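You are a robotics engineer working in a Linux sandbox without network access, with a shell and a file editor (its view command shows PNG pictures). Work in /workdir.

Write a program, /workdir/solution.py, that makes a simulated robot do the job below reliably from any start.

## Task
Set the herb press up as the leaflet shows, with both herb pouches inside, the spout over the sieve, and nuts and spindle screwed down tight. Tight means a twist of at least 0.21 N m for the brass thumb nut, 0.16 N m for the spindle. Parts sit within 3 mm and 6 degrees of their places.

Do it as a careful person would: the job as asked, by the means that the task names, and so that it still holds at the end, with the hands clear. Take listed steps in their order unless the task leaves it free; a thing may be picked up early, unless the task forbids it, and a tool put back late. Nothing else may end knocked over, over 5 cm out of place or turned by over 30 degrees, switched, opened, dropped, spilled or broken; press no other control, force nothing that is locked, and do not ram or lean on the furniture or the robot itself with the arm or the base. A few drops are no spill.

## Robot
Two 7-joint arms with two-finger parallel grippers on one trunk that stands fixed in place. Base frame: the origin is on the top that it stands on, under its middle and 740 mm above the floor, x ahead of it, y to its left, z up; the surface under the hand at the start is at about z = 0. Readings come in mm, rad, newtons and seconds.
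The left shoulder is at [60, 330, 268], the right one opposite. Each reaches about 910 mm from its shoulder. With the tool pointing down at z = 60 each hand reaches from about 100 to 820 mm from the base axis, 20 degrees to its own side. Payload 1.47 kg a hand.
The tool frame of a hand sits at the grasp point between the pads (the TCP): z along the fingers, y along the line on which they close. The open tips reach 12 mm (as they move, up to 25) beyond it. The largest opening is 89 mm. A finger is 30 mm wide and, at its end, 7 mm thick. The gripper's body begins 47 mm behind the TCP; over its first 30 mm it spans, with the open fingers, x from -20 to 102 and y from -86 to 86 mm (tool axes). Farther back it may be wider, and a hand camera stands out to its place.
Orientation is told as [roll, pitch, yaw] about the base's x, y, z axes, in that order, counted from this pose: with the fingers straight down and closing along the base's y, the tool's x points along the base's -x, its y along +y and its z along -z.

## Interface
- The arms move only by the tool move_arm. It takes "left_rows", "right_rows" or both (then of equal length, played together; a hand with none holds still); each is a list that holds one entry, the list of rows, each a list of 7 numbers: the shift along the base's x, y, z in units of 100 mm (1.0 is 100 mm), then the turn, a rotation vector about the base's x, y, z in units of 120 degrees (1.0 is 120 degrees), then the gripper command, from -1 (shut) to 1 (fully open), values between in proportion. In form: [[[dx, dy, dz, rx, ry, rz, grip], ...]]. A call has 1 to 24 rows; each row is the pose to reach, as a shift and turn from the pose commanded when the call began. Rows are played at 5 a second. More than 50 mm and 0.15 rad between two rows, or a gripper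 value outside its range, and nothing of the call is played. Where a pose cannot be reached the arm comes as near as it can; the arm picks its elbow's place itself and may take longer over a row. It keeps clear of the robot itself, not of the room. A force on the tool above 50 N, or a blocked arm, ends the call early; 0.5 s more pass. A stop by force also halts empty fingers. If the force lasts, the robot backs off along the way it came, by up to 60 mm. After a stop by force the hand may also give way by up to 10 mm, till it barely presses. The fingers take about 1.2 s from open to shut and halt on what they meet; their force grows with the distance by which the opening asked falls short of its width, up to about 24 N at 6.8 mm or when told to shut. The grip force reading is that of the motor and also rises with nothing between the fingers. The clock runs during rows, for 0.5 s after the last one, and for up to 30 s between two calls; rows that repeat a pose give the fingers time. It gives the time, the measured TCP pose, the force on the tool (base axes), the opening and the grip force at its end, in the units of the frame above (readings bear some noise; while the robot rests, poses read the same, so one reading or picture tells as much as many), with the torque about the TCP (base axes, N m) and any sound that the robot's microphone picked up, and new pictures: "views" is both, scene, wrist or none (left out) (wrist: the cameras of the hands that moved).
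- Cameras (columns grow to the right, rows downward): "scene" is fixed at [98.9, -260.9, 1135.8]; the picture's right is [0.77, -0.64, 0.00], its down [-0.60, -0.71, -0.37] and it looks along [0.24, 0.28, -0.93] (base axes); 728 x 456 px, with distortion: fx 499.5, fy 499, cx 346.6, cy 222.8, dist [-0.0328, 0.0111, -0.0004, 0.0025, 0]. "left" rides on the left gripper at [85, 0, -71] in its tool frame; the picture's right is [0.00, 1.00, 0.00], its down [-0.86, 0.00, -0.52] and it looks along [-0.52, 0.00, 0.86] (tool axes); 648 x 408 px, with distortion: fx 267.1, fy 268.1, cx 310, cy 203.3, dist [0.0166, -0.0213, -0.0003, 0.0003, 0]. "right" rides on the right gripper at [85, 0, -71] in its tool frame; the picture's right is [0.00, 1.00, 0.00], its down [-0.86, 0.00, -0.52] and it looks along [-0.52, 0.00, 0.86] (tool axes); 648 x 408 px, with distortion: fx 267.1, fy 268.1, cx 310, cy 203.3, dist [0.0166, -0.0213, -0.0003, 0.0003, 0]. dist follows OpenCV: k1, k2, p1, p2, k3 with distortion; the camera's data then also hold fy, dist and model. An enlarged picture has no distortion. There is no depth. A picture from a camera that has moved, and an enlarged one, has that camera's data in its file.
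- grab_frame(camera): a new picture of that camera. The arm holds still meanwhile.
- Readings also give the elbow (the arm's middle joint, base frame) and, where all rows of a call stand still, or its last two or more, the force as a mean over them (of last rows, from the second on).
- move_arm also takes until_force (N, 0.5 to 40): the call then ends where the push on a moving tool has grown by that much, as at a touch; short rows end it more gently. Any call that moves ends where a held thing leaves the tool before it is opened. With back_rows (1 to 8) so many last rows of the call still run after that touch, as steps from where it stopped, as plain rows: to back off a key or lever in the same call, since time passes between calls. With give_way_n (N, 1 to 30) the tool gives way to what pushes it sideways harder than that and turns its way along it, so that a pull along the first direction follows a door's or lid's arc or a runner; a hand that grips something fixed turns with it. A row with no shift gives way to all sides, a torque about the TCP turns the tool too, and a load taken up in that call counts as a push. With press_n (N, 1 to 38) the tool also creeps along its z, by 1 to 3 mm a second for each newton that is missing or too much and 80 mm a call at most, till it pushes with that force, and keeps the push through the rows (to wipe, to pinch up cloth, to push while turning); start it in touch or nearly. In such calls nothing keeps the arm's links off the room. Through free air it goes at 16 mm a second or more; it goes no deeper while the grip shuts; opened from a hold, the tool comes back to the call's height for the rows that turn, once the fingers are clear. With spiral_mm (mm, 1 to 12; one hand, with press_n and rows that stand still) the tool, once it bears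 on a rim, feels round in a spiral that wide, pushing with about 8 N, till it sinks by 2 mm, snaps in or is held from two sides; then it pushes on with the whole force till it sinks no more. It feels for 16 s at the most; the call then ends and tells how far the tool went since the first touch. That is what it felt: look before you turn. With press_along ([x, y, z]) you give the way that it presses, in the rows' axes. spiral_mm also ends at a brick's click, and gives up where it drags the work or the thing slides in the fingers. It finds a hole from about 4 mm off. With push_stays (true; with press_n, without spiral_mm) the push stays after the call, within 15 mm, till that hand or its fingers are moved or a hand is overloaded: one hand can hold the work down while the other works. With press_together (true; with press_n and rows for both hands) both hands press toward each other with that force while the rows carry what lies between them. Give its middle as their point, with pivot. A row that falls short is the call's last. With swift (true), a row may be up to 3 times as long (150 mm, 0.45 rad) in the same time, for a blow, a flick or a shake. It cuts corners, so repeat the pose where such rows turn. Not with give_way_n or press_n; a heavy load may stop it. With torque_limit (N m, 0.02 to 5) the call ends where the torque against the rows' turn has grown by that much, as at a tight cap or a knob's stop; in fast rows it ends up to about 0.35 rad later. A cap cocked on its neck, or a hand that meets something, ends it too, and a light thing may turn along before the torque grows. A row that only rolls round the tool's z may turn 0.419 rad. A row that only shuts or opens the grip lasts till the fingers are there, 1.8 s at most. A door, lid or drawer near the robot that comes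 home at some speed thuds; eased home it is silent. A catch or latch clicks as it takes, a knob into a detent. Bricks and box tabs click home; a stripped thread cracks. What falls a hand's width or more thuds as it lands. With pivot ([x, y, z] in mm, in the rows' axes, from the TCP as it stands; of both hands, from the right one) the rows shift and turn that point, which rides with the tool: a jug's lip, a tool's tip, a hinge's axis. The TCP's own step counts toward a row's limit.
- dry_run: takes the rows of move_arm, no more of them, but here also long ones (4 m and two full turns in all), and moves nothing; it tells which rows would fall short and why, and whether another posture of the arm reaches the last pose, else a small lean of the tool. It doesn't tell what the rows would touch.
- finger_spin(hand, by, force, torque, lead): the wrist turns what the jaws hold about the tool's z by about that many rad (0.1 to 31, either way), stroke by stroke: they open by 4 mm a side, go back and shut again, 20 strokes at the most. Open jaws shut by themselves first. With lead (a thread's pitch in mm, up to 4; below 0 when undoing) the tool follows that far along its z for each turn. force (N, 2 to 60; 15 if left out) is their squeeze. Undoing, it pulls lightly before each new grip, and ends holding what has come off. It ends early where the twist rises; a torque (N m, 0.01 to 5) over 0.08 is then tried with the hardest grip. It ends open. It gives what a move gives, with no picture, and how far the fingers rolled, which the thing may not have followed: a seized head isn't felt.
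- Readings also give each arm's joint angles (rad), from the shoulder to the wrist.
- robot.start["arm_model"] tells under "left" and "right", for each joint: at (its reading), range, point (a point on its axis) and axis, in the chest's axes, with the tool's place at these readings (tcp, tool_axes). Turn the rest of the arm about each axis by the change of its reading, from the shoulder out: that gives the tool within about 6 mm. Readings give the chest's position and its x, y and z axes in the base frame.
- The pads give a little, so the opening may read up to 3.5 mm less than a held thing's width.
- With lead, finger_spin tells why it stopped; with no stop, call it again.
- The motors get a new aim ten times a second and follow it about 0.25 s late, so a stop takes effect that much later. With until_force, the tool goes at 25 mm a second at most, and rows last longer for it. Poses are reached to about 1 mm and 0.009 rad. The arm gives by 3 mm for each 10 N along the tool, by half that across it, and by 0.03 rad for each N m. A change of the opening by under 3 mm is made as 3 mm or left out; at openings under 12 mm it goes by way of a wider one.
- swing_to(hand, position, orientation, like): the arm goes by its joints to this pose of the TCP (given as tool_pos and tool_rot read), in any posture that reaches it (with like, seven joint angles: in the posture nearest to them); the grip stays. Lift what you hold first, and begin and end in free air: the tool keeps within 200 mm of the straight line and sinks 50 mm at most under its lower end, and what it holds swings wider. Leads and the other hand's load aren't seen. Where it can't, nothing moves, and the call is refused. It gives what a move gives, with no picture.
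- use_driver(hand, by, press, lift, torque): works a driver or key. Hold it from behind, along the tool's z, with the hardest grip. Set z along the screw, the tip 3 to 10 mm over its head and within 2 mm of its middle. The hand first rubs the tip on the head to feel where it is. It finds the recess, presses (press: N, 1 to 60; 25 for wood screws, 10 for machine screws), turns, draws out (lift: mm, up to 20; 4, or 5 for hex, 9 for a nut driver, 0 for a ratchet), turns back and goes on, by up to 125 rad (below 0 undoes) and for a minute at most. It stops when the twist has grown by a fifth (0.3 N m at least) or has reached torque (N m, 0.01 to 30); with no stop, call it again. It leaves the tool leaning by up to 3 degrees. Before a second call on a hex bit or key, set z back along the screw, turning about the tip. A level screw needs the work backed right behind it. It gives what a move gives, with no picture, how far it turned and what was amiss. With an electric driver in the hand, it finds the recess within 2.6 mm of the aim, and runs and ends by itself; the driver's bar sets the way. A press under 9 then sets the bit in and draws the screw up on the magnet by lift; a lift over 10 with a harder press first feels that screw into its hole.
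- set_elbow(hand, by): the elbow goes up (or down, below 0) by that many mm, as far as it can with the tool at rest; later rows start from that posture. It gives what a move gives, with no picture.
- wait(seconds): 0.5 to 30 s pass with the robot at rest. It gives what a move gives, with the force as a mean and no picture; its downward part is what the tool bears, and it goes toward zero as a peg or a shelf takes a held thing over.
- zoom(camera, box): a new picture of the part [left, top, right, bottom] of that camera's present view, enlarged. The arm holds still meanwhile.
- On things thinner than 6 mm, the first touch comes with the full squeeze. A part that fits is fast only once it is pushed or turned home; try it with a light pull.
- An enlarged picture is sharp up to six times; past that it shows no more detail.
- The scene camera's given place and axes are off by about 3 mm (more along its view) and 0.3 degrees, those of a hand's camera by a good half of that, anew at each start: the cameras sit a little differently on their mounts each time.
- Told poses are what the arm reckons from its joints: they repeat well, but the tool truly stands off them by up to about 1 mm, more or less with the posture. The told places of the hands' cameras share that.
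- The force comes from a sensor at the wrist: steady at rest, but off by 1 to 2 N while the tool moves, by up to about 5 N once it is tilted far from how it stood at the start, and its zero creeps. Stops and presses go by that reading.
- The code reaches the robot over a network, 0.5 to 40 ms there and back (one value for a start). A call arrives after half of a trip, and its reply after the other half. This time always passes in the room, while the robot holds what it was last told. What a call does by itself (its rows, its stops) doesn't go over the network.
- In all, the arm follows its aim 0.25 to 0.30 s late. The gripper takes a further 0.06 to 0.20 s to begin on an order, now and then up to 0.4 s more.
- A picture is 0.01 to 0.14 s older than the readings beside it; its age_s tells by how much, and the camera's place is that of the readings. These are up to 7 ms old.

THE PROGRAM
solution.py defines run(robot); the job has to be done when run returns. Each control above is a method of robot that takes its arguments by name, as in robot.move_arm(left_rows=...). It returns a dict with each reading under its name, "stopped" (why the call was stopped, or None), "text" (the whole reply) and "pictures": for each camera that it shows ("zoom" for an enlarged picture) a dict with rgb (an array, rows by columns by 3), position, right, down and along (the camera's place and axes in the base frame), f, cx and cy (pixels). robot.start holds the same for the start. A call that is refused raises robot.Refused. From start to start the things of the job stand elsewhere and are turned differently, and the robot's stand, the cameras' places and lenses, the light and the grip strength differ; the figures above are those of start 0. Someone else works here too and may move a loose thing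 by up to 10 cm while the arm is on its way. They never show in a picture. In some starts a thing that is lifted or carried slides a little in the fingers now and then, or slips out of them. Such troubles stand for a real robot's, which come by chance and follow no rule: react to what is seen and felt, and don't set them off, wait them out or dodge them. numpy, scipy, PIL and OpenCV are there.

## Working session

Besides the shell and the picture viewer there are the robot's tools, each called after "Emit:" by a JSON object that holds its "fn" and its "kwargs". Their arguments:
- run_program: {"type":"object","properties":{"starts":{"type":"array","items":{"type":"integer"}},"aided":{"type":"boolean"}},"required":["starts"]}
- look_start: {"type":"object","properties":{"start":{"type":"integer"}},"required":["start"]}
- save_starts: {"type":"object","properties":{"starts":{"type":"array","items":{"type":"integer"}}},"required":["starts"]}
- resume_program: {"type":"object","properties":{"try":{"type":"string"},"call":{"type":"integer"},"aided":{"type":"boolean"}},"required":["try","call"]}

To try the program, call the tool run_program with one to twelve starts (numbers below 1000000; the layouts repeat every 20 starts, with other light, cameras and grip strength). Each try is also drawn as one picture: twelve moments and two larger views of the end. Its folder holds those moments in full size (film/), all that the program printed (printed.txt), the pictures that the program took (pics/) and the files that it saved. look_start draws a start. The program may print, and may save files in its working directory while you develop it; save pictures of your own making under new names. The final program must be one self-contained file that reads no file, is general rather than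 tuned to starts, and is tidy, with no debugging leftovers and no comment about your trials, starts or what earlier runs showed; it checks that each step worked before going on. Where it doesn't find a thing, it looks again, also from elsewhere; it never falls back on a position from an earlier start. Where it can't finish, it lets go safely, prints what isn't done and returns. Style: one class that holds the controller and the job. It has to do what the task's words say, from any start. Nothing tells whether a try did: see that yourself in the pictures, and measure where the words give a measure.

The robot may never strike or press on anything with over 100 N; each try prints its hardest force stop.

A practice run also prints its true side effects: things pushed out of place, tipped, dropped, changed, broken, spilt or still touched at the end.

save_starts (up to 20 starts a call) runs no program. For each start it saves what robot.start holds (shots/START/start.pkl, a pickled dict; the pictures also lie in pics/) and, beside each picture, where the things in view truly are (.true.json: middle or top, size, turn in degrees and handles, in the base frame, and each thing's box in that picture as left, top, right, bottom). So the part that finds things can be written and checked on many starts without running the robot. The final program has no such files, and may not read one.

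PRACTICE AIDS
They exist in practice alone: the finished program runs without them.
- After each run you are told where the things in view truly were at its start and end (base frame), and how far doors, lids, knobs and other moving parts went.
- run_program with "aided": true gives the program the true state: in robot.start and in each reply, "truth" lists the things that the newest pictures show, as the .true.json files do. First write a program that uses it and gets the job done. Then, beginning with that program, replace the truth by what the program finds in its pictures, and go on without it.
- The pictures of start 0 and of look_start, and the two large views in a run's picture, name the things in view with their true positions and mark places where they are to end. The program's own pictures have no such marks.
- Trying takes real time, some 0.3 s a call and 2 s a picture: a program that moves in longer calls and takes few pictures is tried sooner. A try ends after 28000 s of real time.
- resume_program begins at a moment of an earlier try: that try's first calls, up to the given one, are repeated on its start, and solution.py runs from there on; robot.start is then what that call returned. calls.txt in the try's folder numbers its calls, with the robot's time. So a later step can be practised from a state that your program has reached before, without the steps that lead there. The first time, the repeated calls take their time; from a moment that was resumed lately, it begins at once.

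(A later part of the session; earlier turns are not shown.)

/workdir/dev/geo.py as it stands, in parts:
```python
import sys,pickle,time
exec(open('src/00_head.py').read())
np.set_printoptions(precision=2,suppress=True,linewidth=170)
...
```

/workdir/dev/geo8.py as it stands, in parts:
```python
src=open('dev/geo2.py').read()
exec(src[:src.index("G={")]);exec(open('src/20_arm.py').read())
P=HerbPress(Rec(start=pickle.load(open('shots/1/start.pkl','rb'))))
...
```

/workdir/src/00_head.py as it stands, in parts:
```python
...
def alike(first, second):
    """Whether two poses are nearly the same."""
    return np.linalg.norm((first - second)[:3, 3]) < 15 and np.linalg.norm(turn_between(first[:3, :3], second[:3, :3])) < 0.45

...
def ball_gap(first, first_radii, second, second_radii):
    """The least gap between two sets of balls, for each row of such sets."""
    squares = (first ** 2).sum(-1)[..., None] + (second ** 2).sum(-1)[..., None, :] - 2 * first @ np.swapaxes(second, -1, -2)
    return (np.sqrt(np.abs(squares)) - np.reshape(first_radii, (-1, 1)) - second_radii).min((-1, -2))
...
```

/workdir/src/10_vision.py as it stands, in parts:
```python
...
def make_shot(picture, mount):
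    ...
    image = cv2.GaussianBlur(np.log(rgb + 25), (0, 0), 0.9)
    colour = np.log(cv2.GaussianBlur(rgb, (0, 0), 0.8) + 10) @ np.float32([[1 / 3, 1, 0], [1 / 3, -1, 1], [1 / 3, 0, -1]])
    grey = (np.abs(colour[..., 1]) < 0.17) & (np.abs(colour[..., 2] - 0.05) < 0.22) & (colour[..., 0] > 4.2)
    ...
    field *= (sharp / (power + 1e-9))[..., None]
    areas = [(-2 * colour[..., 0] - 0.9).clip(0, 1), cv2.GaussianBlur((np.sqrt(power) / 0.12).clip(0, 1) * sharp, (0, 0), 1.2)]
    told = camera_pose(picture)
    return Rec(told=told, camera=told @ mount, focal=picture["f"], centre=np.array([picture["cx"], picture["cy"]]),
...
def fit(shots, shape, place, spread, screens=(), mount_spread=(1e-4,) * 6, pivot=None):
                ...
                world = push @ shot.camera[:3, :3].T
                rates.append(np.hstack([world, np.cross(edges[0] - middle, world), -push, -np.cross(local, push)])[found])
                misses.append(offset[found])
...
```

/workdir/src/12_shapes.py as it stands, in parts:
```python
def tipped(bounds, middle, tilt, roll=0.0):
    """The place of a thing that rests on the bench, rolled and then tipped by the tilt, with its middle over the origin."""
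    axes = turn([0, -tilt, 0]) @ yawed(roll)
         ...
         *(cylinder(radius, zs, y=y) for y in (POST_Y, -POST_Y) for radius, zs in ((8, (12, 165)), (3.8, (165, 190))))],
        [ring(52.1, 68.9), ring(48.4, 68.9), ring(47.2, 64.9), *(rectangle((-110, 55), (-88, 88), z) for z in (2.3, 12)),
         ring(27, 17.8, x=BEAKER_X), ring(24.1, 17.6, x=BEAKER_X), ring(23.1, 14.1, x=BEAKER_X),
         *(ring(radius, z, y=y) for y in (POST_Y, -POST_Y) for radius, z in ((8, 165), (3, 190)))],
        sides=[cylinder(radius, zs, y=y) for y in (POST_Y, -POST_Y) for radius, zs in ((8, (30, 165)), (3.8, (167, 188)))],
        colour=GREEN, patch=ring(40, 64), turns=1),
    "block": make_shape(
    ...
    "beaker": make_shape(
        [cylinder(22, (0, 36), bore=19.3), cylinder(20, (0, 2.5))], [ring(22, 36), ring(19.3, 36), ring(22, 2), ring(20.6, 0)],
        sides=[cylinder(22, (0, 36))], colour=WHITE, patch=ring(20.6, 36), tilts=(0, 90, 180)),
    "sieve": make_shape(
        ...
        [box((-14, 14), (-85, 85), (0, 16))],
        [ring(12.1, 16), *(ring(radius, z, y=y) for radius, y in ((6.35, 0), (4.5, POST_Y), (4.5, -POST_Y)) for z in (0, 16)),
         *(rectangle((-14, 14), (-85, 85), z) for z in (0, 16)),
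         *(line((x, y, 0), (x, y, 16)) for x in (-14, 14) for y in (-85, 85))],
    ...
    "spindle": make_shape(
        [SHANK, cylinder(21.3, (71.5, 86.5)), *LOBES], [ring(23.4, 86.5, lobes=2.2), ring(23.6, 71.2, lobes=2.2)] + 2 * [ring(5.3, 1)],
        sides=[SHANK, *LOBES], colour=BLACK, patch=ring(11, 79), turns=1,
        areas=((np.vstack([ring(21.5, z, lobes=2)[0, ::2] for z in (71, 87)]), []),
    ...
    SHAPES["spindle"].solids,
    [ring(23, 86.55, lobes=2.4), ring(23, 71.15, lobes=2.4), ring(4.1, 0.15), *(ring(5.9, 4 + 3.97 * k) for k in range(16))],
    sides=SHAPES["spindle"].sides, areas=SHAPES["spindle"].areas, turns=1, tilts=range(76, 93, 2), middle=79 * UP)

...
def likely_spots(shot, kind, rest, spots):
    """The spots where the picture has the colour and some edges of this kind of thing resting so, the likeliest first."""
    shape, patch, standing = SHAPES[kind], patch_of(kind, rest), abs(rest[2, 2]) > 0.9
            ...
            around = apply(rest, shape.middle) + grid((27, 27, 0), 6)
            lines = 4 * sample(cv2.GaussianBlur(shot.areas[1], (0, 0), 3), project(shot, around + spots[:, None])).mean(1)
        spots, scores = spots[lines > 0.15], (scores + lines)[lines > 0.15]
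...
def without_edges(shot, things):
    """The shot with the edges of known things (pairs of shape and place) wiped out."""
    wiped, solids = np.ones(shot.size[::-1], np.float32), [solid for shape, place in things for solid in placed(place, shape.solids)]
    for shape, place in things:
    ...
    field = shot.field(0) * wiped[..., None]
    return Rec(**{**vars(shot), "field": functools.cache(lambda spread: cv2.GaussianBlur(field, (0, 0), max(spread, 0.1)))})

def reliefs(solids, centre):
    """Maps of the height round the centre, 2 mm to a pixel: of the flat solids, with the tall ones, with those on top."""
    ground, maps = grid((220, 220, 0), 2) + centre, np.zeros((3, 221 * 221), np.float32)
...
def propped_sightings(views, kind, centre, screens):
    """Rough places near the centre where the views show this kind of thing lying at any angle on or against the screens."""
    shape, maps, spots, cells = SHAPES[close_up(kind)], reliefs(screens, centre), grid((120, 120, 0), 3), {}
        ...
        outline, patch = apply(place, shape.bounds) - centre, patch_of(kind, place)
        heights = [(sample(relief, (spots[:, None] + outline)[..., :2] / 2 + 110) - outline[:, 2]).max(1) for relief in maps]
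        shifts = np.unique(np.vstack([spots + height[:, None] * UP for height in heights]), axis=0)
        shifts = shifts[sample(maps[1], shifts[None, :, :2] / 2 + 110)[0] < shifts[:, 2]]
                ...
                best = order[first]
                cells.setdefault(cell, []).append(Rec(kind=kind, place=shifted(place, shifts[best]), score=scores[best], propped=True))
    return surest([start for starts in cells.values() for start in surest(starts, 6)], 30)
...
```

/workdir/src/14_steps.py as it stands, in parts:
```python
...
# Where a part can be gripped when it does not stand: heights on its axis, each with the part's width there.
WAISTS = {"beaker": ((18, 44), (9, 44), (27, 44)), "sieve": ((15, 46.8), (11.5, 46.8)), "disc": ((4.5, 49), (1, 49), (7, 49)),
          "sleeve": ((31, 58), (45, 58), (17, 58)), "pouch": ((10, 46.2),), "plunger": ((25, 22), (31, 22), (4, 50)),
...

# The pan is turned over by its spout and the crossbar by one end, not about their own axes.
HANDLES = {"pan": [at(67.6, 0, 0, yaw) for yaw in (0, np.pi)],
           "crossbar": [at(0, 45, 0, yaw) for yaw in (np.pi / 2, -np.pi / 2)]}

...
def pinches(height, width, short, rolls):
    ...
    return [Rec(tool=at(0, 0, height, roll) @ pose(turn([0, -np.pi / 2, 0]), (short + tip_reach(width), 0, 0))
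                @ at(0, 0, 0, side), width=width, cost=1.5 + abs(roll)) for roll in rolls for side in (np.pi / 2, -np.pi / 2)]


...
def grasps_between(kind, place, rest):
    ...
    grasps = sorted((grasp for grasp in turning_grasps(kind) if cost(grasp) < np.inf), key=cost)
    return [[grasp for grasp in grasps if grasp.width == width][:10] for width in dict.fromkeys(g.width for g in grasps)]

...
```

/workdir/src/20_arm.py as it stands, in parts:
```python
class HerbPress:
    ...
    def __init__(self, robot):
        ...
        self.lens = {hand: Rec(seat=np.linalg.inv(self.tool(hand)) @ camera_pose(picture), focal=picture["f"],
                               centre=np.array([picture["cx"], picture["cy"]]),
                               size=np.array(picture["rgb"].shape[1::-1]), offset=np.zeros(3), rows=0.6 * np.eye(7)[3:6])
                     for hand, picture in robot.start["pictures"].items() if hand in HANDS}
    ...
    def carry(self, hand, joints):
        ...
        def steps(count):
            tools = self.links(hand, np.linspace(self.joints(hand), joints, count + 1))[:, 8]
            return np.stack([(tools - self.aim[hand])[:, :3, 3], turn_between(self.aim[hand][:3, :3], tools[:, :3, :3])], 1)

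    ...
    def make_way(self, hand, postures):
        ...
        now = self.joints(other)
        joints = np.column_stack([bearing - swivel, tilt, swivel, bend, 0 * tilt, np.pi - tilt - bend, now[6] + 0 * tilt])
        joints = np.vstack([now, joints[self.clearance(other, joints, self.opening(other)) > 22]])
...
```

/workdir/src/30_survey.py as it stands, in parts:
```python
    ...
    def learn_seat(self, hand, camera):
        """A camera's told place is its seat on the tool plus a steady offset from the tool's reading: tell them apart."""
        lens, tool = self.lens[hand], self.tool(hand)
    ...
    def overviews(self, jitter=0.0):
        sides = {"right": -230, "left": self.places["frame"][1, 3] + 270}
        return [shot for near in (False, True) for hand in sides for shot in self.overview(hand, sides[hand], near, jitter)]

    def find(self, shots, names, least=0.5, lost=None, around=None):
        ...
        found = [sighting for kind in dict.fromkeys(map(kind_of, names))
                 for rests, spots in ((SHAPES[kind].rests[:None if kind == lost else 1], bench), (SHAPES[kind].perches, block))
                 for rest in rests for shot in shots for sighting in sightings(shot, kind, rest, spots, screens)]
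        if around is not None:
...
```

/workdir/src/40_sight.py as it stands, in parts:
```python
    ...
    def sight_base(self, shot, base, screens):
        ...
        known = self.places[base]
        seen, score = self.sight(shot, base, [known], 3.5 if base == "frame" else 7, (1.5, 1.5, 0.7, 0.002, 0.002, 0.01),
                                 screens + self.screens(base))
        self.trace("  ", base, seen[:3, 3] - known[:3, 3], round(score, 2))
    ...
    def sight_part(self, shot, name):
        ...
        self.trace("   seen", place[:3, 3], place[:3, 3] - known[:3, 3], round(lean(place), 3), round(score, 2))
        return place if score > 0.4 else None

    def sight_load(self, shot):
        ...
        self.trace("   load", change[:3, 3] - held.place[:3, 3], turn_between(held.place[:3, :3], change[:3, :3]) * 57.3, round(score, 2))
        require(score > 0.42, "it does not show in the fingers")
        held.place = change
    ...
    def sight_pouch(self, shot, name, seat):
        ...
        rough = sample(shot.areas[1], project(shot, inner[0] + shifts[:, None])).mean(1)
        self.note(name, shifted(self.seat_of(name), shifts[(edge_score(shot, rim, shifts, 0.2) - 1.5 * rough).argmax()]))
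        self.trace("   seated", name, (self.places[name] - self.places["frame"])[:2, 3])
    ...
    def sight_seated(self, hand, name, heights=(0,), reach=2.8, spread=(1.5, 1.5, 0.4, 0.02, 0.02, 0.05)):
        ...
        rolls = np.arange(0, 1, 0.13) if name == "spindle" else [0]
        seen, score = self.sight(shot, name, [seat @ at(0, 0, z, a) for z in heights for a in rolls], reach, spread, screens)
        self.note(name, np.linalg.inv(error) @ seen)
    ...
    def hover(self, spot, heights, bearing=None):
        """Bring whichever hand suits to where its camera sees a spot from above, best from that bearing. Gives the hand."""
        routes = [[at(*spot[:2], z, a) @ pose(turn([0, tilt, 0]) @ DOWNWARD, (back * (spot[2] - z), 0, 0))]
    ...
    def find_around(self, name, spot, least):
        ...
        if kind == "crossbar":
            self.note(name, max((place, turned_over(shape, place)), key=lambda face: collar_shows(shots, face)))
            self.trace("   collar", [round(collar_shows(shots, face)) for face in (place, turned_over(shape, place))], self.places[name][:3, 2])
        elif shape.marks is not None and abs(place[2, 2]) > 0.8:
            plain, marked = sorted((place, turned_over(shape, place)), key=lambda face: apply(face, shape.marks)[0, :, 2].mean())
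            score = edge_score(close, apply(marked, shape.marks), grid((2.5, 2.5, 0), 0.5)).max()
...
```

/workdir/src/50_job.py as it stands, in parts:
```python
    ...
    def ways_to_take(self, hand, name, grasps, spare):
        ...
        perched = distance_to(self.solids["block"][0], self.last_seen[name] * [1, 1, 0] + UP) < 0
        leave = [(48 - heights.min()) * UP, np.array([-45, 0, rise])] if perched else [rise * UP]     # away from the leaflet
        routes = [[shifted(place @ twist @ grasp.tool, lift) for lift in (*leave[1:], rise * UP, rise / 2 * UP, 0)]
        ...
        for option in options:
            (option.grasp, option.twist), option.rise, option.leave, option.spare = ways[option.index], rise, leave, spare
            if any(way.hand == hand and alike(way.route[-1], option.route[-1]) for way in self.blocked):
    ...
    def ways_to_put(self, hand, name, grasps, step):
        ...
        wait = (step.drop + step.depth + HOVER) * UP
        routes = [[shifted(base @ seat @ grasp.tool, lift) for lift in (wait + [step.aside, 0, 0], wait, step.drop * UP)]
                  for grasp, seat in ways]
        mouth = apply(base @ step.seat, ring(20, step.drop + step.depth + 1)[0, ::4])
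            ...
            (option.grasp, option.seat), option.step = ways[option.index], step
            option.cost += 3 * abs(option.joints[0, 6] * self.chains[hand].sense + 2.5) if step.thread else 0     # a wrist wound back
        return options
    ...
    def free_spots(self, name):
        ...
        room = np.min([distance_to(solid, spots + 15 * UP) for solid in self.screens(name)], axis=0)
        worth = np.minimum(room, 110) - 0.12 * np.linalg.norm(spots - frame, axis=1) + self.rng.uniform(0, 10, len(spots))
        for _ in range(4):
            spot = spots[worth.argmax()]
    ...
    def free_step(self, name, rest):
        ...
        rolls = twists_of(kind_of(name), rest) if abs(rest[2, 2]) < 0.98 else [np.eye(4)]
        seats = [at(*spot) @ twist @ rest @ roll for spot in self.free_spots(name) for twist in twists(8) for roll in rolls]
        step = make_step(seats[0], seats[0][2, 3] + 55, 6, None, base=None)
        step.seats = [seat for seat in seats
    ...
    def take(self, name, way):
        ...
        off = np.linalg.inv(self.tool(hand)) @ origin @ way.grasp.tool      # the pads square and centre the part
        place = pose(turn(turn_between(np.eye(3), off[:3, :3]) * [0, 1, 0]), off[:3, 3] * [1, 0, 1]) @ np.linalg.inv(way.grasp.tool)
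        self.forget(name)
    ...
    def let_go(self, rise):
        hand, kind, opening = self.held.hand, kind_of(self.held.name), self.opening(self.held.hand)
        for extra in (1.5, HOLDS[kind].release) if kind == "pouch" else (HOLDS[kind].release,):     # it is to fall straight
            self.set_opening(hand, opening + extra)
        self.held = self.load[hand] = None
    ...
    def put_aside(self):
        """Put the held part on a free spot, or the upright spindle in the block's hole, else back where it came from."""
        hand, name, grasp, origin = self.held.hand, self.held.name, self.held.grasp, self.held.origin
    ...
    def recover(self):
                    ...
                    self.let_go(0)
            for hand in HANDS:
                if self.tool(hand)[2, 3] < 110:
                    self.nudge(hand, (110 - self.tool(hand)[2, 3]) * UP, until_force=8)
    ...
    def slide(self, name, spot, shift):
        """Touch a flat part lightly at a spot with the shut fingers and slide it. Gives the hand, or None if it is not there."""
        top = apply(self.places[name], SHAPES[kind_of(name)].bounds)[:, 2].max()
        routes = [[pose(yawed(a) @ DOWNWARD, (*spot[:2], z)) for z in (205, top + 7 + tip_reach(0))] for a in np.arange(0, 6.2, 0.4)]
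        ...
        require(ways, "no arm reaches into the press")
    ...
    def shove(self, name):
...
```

```bash
cd /workdir && cp -r src /tmp/src_before_tidy && python dev/mkfinal.py /tmp/before_tidy.py && cat > /tmp/tidy.py <<'EOF'
exec(open('/workdir/dev/ed.py').read())
edit('src/00_head.py',
("    return np.linalg.norm((first - second)[:3, 3]) < 15 and np.linalg.norm(turn_between(first[:3, :3], second[:3, :3])) < 0.45",
 "    return (np.linalg.norm((first - second)[:3, 3]) < 15\n            and np.linalg.norm(turn_between(first[:3, :3], second[:3, :3])) < 0.45)"),
("    squares = (first ** 2).sum(-1)[..., None] + (second ** 2).sum(-1)[..., None, :] - 2 * first @ np.swapaxes(second, -1, -2)",
 "    squares = ((first ** 2).sum(-1)[..., None] + (second ** 2).sum(-1)[..., None, :]\n               - 2 * first @ np.swapaxes(second, -1, -2))"))
edit('src/10_vision.py',
("    colour = np.log(cv2.GaussianBlur(rgb, (0, 0), 0.8) + 10) @ np.float32([[1 / 3, 1, 0], [1 / 3, -1, 1], [1 / 3, 0, -1]])",
 "    mix = np.float32([[1 / 3, 1, 0], [1 / 3, -1, 1], [1 / 3, 0, -1]])\n    colour = np.log(cv2.GaussianBlur(rgb, (0, 0), 0.8) + 10) @ mix"),
("    areas = [(-2 * colour[..., 0] - 0.9).clip(0, 1), cv2.GaussianBlur(", "    areas = [(-2 * colour[..., 0] - 0.9).clip(0, 1),\n             cv2.GaussianBlur("),
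("                rates.append(np.hstack([world, np.cross(edges[0] - middle, world), -push, -np.cross(local, push)])[found])",
 "                columns = world, np.cross(edges[0] - middle, world), -push, -np.cross(local, push)\n                rates.append(np.hstack(columns)[found])"))
edit('src/12_shapes.py',
('"""The place of a thing that rests on the bench, rolled and then tipped by the tilt, with its middle over the origin."""',
 '"""The place of a thing on the bench, rolled and then tipped by the tilt, with its middle over the origin."""'),
("        [ring(52.1, 68.9), ring(48.4, 68.9), ring(47.2, 64.9), *(rectangle(", "        [ring(52.1, 68.9), ring(48.4, 68.9), ring(47.2, 64.9),\n         *(rectangle("),
("        sides=[cylinder(radius, zs, y=y) for y in (POST_Y, -POST_Y) for radius, zs in ((8, (30, 165)), (3.8, (167, 188)))],",
 "        sides=[cylinder(radius, zs, y=y) for y in (POST_Y, -POST_Y)\n               for radius, zs in ((8, (30, 165)), (3.8, (167, 188)))],"),
("cylinder(20, (0, 2.5))], [ring(22, 36),", "cylinder(20, (0, 2.5))],\n        [ring(22, 36),"),
("        [ring(12.1, 16), *(ring(radius", "        [ring(12.1, 16),\n         *(ring(radius"),
("*LOBES], [ring(23.4, 86.5, lobes=2.2),", "*LOBES],\n        [ring(23.4, 86.5, lobes=2.2),"),
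("ring(4.1, 0.15), *(ring(5.9,", "ring(4.1, 0.15),\n     *(ring(5.9,"),
('"""The spots where the picture has the colour and some edges of this kind of thing resting so, the likeliest first."""',
 '"""Spots where the picture has the colour and some edges of such a thing resting so, the likeliest first."""'),
("            lines = 4 * sample(cv2.GaussianBlur(shot.areas[1], (0, 0), 3), project(shot, around + spots[:, None])).mean(1)",
 "            ribbed = cv2.GaussianBlur(shot.areas[1], (0, 0), 3)\n            lines = 4 * sample(ribbed, project(shot, around + spots[:, None])).mean(1)"),
("    wiped, solids = np.ones(shot.size[::-1], np.float32), [solid for shape, place in things for solid in placed(place, shape.solids)]",
 "    wiped = np.ones(shot.size[::-1], np.float32)\n    solids = [solid for shape, place in things for solid in placed(place, shape.solids)]"),
("""    return Rec(**{**vars(shot), "field": functools.cache(lambda spread: cv2.GaussianBlur(field, (0, 0), max(spread, 0.1)))})""",
 """    blurred = functools.cache(lambda spread: cv2.GaussianBlur(field, (0, 0), max(spread, 0.1)))\n    return Rec(**{**vars(shot), "field": blurred})"""),
('"""Maps of the height round the centre, 2 mm to a pixel: of the flat solids, with the tall ones, with those on top."""',
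 '"""Height maps round the centre, 2 mm to a pixel: of the flat solids, with the tall ones, with those on top."""'),
('"""Rough places near the centre where the views show this kind of thing lying at any angle on or against the screens."""',
 '"""Rough places near the centre where the views show such a thing lying at any angle on or against screens."""'),
("[..., :2] / 2 + 110) - outline[:, 2]).max(1) for relief in maps]", "[..., :2] / 2 + 110) - outline[:, 2]).max(1)\n                   for relief in maps]"),
("                cells.setdefault(cell, []).append(Rec(kind=kind, place=shifted(place, shifts[best]), score=scores[best], propped=True))",
 "                start = Rec(kind=kind, place=shifted(place, shifts[best]), score=scores[best], propped=True)\n                cells.setdefault(cell, []).append(start)"))
edit('src/14_steps.py',
(('WAISTS = {"beaker"', '\n\n# The pan is turned'),
'''WAISTS = {"beaker": ((18, 44), (9, 44), (27, 44)), "sieve": ((15, 46.8), (11.5, 46.8)), "pan": ((5.8, 8),),
          "disc": ((4.5, 49), (1, 49), (7, 49)), "sleeve": ((31, 58), (45, 58), (17, 58)), "pouch": ((10, 46.2),),
          "plunger": ((25, 22), (31, 22), (4, 50)), "crossbar": ((8, 28),),
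          "nut": ((10.5, 29.4), (7.5, 29.4), (13.5, 29.4)), "spindle": ((79, 50), (49, 11))}'''),
("cost=1.5 + abs(roll)) for roll in rolls", "cost=1.5 + abs(roll))\n            for roll in rolls"),
("    return [[grasp for grasp in grasps if grasp.width == width][:10] for width in dict.fromkeys(g.width for g in grasps)]",
 "    widths = dict.fromkeys(grasp.width for grasp in grasps)\n    return [[grasp for grasp in grasps if grasp.width == width][:10] for width in widths]"))
edit('src/20_arm.py',
("""                               centre=np.array([picture["cx"], picture["cy"]]),
                               size=np.array(picture["rgb"].shape[1::-1]), offset=np.zeros(3), rows=0.6 * np.eye(7)[3:6])""",
"""                               centre=np.array([picture["cx"], picture["cy"]]), offset=np.zeros(3),
                               size=np.array(picture["rgb"].shape[1::-1]), rows=0.6 * np.eye(7)[3:6])"""),
("            return np.stack([(tools - self.aim[hand])[:, :3, 3], turn_between(self.aim[hand][:3, :3], tools[:, :3, :3])], 1)",
 "            aim = self.aim[hand]\n            return np.stack([(tools - aim)[:, :3, 3], turn_between(aim[:3, :3], tools[:, :3, :3])], 1)"),
("        joints = np.column_stack([bearing - swivel, tilt, swivel, bend, 0 * tilt, np.pi - tilt - bend, now[6] + 0 * tilt])",
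 "        joints = np.column_stack(np.broadcast_arrays(bearing - swivel, tilt, swivel, bend, 0, np.pi - tilt - bend,\n                                                     now[6]))"))
edit('src/30_survey.py',
('"""A camera\'s told place is its seat on the tool plus a steady offset from the tool\'s reading: tell them apart."""',
 '"""Split a camera\'s told place into its seat on the tool and a steady offset from the tool\'s reading."""'),
("for hand in sides for shot in self.overview(hand, sides[hand], near, jitter)]", "for hand in sides\n                for shot in self.overview(hand, sides[hand], near, jitter)]"),
("else 1], bench), (SHAPES[kind].perches, block))", "else 1], bench),\n                                      (SHAPES[kind].perches, block))"))
edit('src/40_sight.py',
("""7, (1.5, 1.5, 0.7, 0.002, 0.002, 0.01),
                                 screens + self.screens(base))""", """7,
                                 (1.5, 1.5, 0.7, 0.002, 0.002, 0.01), screens + self.screens(base))"""),
("        self.note(name, shifted(self.seat_of(name), shifts[(edge_score(shot, rim, shifts, 0.2) - 1.5 * rough).argmax()]))",
 "        scores = edge_score(shot, rim, shifts, 0.2) - 1.5 * rough\n        self.note(name, shifted(self.seat_of(name), shifts[scores.argmax()]))"),
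("        seen, score = self.sight(shot, name, [seat @ at(0, 0, z, a) for z in heights for a in rolls], reach, spread, screens)",
 "        guesses = [seat @ at(0, 0, z, a) for z in heights for a in rolls]\n        seen, score = self.sight(shot, name, guesses, reach, spread, screens)"),
('"""Bring whichever hand suits to where its camera sees a spot from above, best from that bearing. Gives the hand."""',
 '"""Bring a hand to where its camera sees a spot from above, best from that bearing. Gives the hand."""'),
("turned_over(shape, place)), key=lambda face: apply(face, shape.marks)", "turned_over(shape, place)),\n                                   key=lambda face: apply(face, shape.marks)"),
('require(score > 0.42, "it does not show in the fingers")', 'require(score > (0.33 if kind == "pouch" else 0.42), "it does not show in the fingers")'),
("        return place if score > 0.4 else None", '        return place if score > (0.35 if kind_of(name) == "pouch" else 0.4) else None'))
edit('src/50_job.py',
("        leave = [(48 - heights.min()) * UP, np.array([-45, 0, rise])] if perched else [rise * UP]     # away from the leaflet",
 "        # From the block, a part is drawn away from the leaflet as it rises.\n        leave = [(48 - heights.min()) * UP, np.array([-45, 0, rise])] if perched else [rise * UP]"),
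("            (option.grasp, option.twist), option.rise, option.leave, option.spare = ways[option.index], rise, leave, spare",
 "            option.grasp, option.twist = ways[option.index]\n            option.rise, option.leave, option.spare = rise, leave, spare"),
("""        routes = [[shifted(base @ seat @ grasp.tool, lift) for lift in (wait + [step.aside, 0, 0], wait, step.drop * UP)]
                  for grasp, seat in ways]""",
 """        lifts = wait + [step.aside, 0, 0], wait, step.drop * UP
        routes = [[shifted(base @ seat @ grasp.tool, lift) for lift in lifts] for grasp, seat in ways]"""),
("            option.cost += 3 * abs(option.joints[0, 6] * self.chains[hand].sense + 2.5) if step.thread else 0     # a wrist wound back",
 "            if step.thread:     # the wrist should be wound back\n                option.cost += 3 * abs(option.joints[0, 6] * self.chains[hand].sense + 2.5)"),
("- 0.12 * np.linalg.norm(spots - frame, axis=1) + self.rng.uniform(0, 10, len(spots))", "- 0.12 * np.linalg.norm(spots - frame, axis=1)\n        worth += self.rng.uniform(0, 10, len(spots))"),
("for spot in self.free_spots(name) for twist in twists(8) for roll in rolls]", "for spot in self.free_spots(name)\n                 for twist in twists(8) for roll in rolls]"),
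("        place = pose(turn(turn_between(np.eye(3), off[:3, :3]) * [0, 1, 0]), off[:3, 3] * [1, 0, 1]) @ np.linalg.inv(way.grasp.tool)",
 "        off = pose(turn(turn_between(np.eye(3), off[:3, :3]) * [0, 1, 0]), off[:3, 3] * [1, 0, 1])\n        place = off @ np.linalg.inv(way.grasp.tool)"),
("""        for extra in (1.5, HOLDS[kind].release) if kind == "pouch" else (HOLDS[kind].release,):     # it is to fall straight
            self.set_opening(hand, opening + extra)""",
"""        if kind == "pouch":     # it is to fall straight
            self.set_opening(hand, opening + 1.5)
        self.set_opening(hand, opening + HOLDS[kind].release)"""),
('"""Put the held part on a free spot, or the upright spindle in the block\'s hole, else back where it came from."""',
 '"""Put the held part on a free spot, or the upright spindle in the block\'s hole, else back where it was."""'),
('"""Touch a flat part lightly at a spot with the shut fingers and slide it. Gives the hand, or None if it is not there."""',
 '"""Touch a flat part lightly with the shut fingers and slide it. Gives the hand, or None if it is not felt."""'),
("for z in (205, top + 7 + tip_reach(0))] for a in np.arange(0, 6.2, 0.4)]", "for z in (205, top + 7 + tip_reach(0))]\n                  for a in np.arange(0, 6.2, 0.4)]"),
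('"""Slide a part that no grasp suits into the open, or the disc to the pan\'s middle. It then has to be found anew."""',
 '"""Slide a part that no grasp suits into the open, or the disc to the pan\'s middle, and forget its place."""'),
("""                    if np.hypot(*off[:2, 3]) < tolerance and lean(off) < 0.07 and (name != "pan" or abs(heading(off)) < 0.06):""",
 """                    square = lean(off) < 0.07 and (name != "pan" or abs(heading(off)) < 0.06)\n                    if square and np.hypot(*off[:2, 3]) < tolerance:"""),
("for hand in HANDS for way in self.rate(hand, routes, hold.width + 14,", "for hand in HANDS\n                for way in self.rate(hand, routes, hold.width + 14,"),
("""force=20, torque=thread.torque, lead=thread.pitch)["stopped"]""", """force=20, torque=thread.torque,\n                                lead=thread.pitch)["stopped"]"""))
EOF
python /tmp/tidy.py && python dev/mkfinal.py /tmp/tidy_final.py && python dev/lint.py /tmp/tidy_final.py long; awk 'length($0)>120 {print NR": "$0}' /tmp/tidy_final.py; python -c "
import sys; sys.path.insert(0,'/tmp'); import tidy_final"; wc -l /tmp/tidy_final.py; cat dev/tail_common.py dev/t_rec.py
```

```text
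2025 /tmp/tidy_final.py


# ---- dev only
import time, pickle, json, traceback
np.set_printoptions(precision=2, suppress=True, linewidth=200)
T0=time.time()
def dump(name,obj): pickle.dump(obj,open(name+'.pkl','wb'))
KEPT=[]; LOG=[]
def _trace(self,*a):
    a=list(a)
    if a and isinstance(a[-1],dict): a[-1]=str(a[-1].get('stopped'))[:160]
    LOG.append(f"{self.reading['t']:.0f} "+' '.join(str(x) for x in a))
    open('log.txt','a').write(LOG[-1]+'\n')
def _keep(self,tag,shot,what):
    if tag=='snap':
        shot.index=len(KEPT)
        KEPT.append(dict(pic=what,tool=shot.tool,w=self.opening(shot.hand),hand=shot.hand,mount=self.mount[shot.hand].copy(),items=[],truth=self.reading.get('truth'),t=self.reading['t'],places=dict(self.places),held=self.held and dict(vars(self.held),place=self.held.place.copy())))
        _trace(self,'  [shot',shot.index,']')
    else:
        KEPT[shot.index]['items']+=what; KEPT[shot.index]['mount']=np.linalg.inv(shot.told)@shot.camera
HerbPress.trace=_trace; HerbPress.keep=_keep
def save_state(self,tag):
    import os
    if not os.path.exists('state_'+tag+'.pkl'): dump('state_'+tag,dict({k:v for k,v in vars(self).items() if k!='robot'},reading={k:v for k,v in self.reading.items() if k!='pictures'}))
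def resumed(robot):
    import glob
    for f in sorted(glob.glob('/workdir/runs/*/state_*.pkl'),reverse=True):
        S=pickle.load(open(f,'rb'))
        if 'reading' in S and abs(S['reading']['t']-robot.start['t'])<0.3 and np.allclose(S['reading']['left_tool_pos']+S['reading']['right_tool_pos'],robot.start['left_tool_pos']+robot.start['right_tool_pos'],atol=0.6):
            self=HerbPress.__new__(HerbPress); vars(self).update(S); self.robot=robot; self.reading=robot.start
            for n,P in list(self.places.items()): self.note(n,P)
            print('resumed',f); return self
    raise SystemExit('no state')
def truly(self,*words):
    r=self.call('grab_frame',camera='scene')
    return [(t['name'],t['centre'],t.get('tilt'),t.get('yaw')) for t in r.get('truth',[]) if any(w in t['name'] for w in words)]
def probe(self,hand,name):
    """turn in small steps and read the twist"""
    self.set_opening(hand,0); self.call('wait',seconds=0.5); out=[(self.opening(hand),self.reading[hand+'_moment'][2])]; z0=self.reading[hand+'_moment'][2]
    for k in range(8):
        self.play(hand,[((0,0,0),(0,0,-0.012))]*3); out.append(round(self.reading[hand+'_moment'][2],3))
        if abs(self.reading[hand+'_moment'][2])>0.32: break
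    self.trace('   probe',out,self.force(hand))
HerbPress.probe=probe
_install=HerbPress.install
def install(self,name):
    save_state(self,name); return _install(self,name)
HerbPress.install=install
_tighten=HerbPress.tighten
def tighten(self,name):
    save_state(self,'tighten '+name); return _tighten(self,name)
HerbPress.tighten=tighten
class Timeout(BaseException): pass
_call=HerbPress.call
def call(self,name,**a):
    if time.time()-T1[0]>LIMIT: raise Timeout()
    return _call(self,name,**a)
HerbPress.call=call; T1=[0]; LIMIT=480
def run(robot):
    import glob,re,builtins; pr=builtins.print; out=['']
    globals()['print']=lambda *a: out.append(' '.join(map(str,a)))
    t=robot.start['t']; T1[0]=time.time()
    hits=[(abs(int(m[1])-t),f,m[2]) for f in glob.glob('/workdir/runs/027_*/log.txt') for m in re.finditer(r'^(\d+) DROP ((?:pouch|nut) \d|\w+)',open(f).read(),re.M) if abs(int(m[1])-t)<2]
    def fits(f,name):
        c=[l.split() for l in open(f.replace('log.txt','calls.txt'))]
        return any(len(x)>3 and x[0].isdigit() and x[3]=='wait' and abs(float(x[1])-t)<0.06 for x in c)
    _,f,name=min(h for h in hits if fits(*h[1:]))
    S=pickle.load(open(f.replace('log.txt',f'state_{name}.pkl'),'rb'))
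    self=HerbPress.__new__(HerbPress); vars(self).update(S); self.robot=robot; self.reading=robot.start
    for n,P in list(self.places.items()): self.note(n,P)
    self.aim={h:self.tool(h) for h in HANDS}; self.grip={h:float(np.clip(2*self.opening(h)/FULL_OPENING-1,-1,1)) for h in HANDS}
    h=min(HANDS,key=lambda h: self.opening(h)+1e-2*self.tool(h)[2,3]) if name!='sleeve' else 'left'
    h=min(HANDS,key=lambda h: abs(self.opening(h)-8-HOLDS[kind_of(name)].width))
    self.forget(name); self.last_seen[name]=self.tool(h)[:3,3]; self.trace('resume',f,name,h)
    try:
        self.persist(self.install,name,tries=5)
        out.append('installed')
    except Timeout: out.append('TIMEOUT')
    except Exception as e: out.append(traceback.format_exc()[-300:])
    dump('kept',KEPT); pr(out[-6:],round(time.time()-T0))
```

```bash
cd /workdir && cp /tmp/tidy_final.py /tmp/final_034.py && ./build.sh t_drop
```

```text
NO ATTRIBUTE test_rng
NO ATTRIBUTE to_drop
NO ATTRIBUTE to_lose
```

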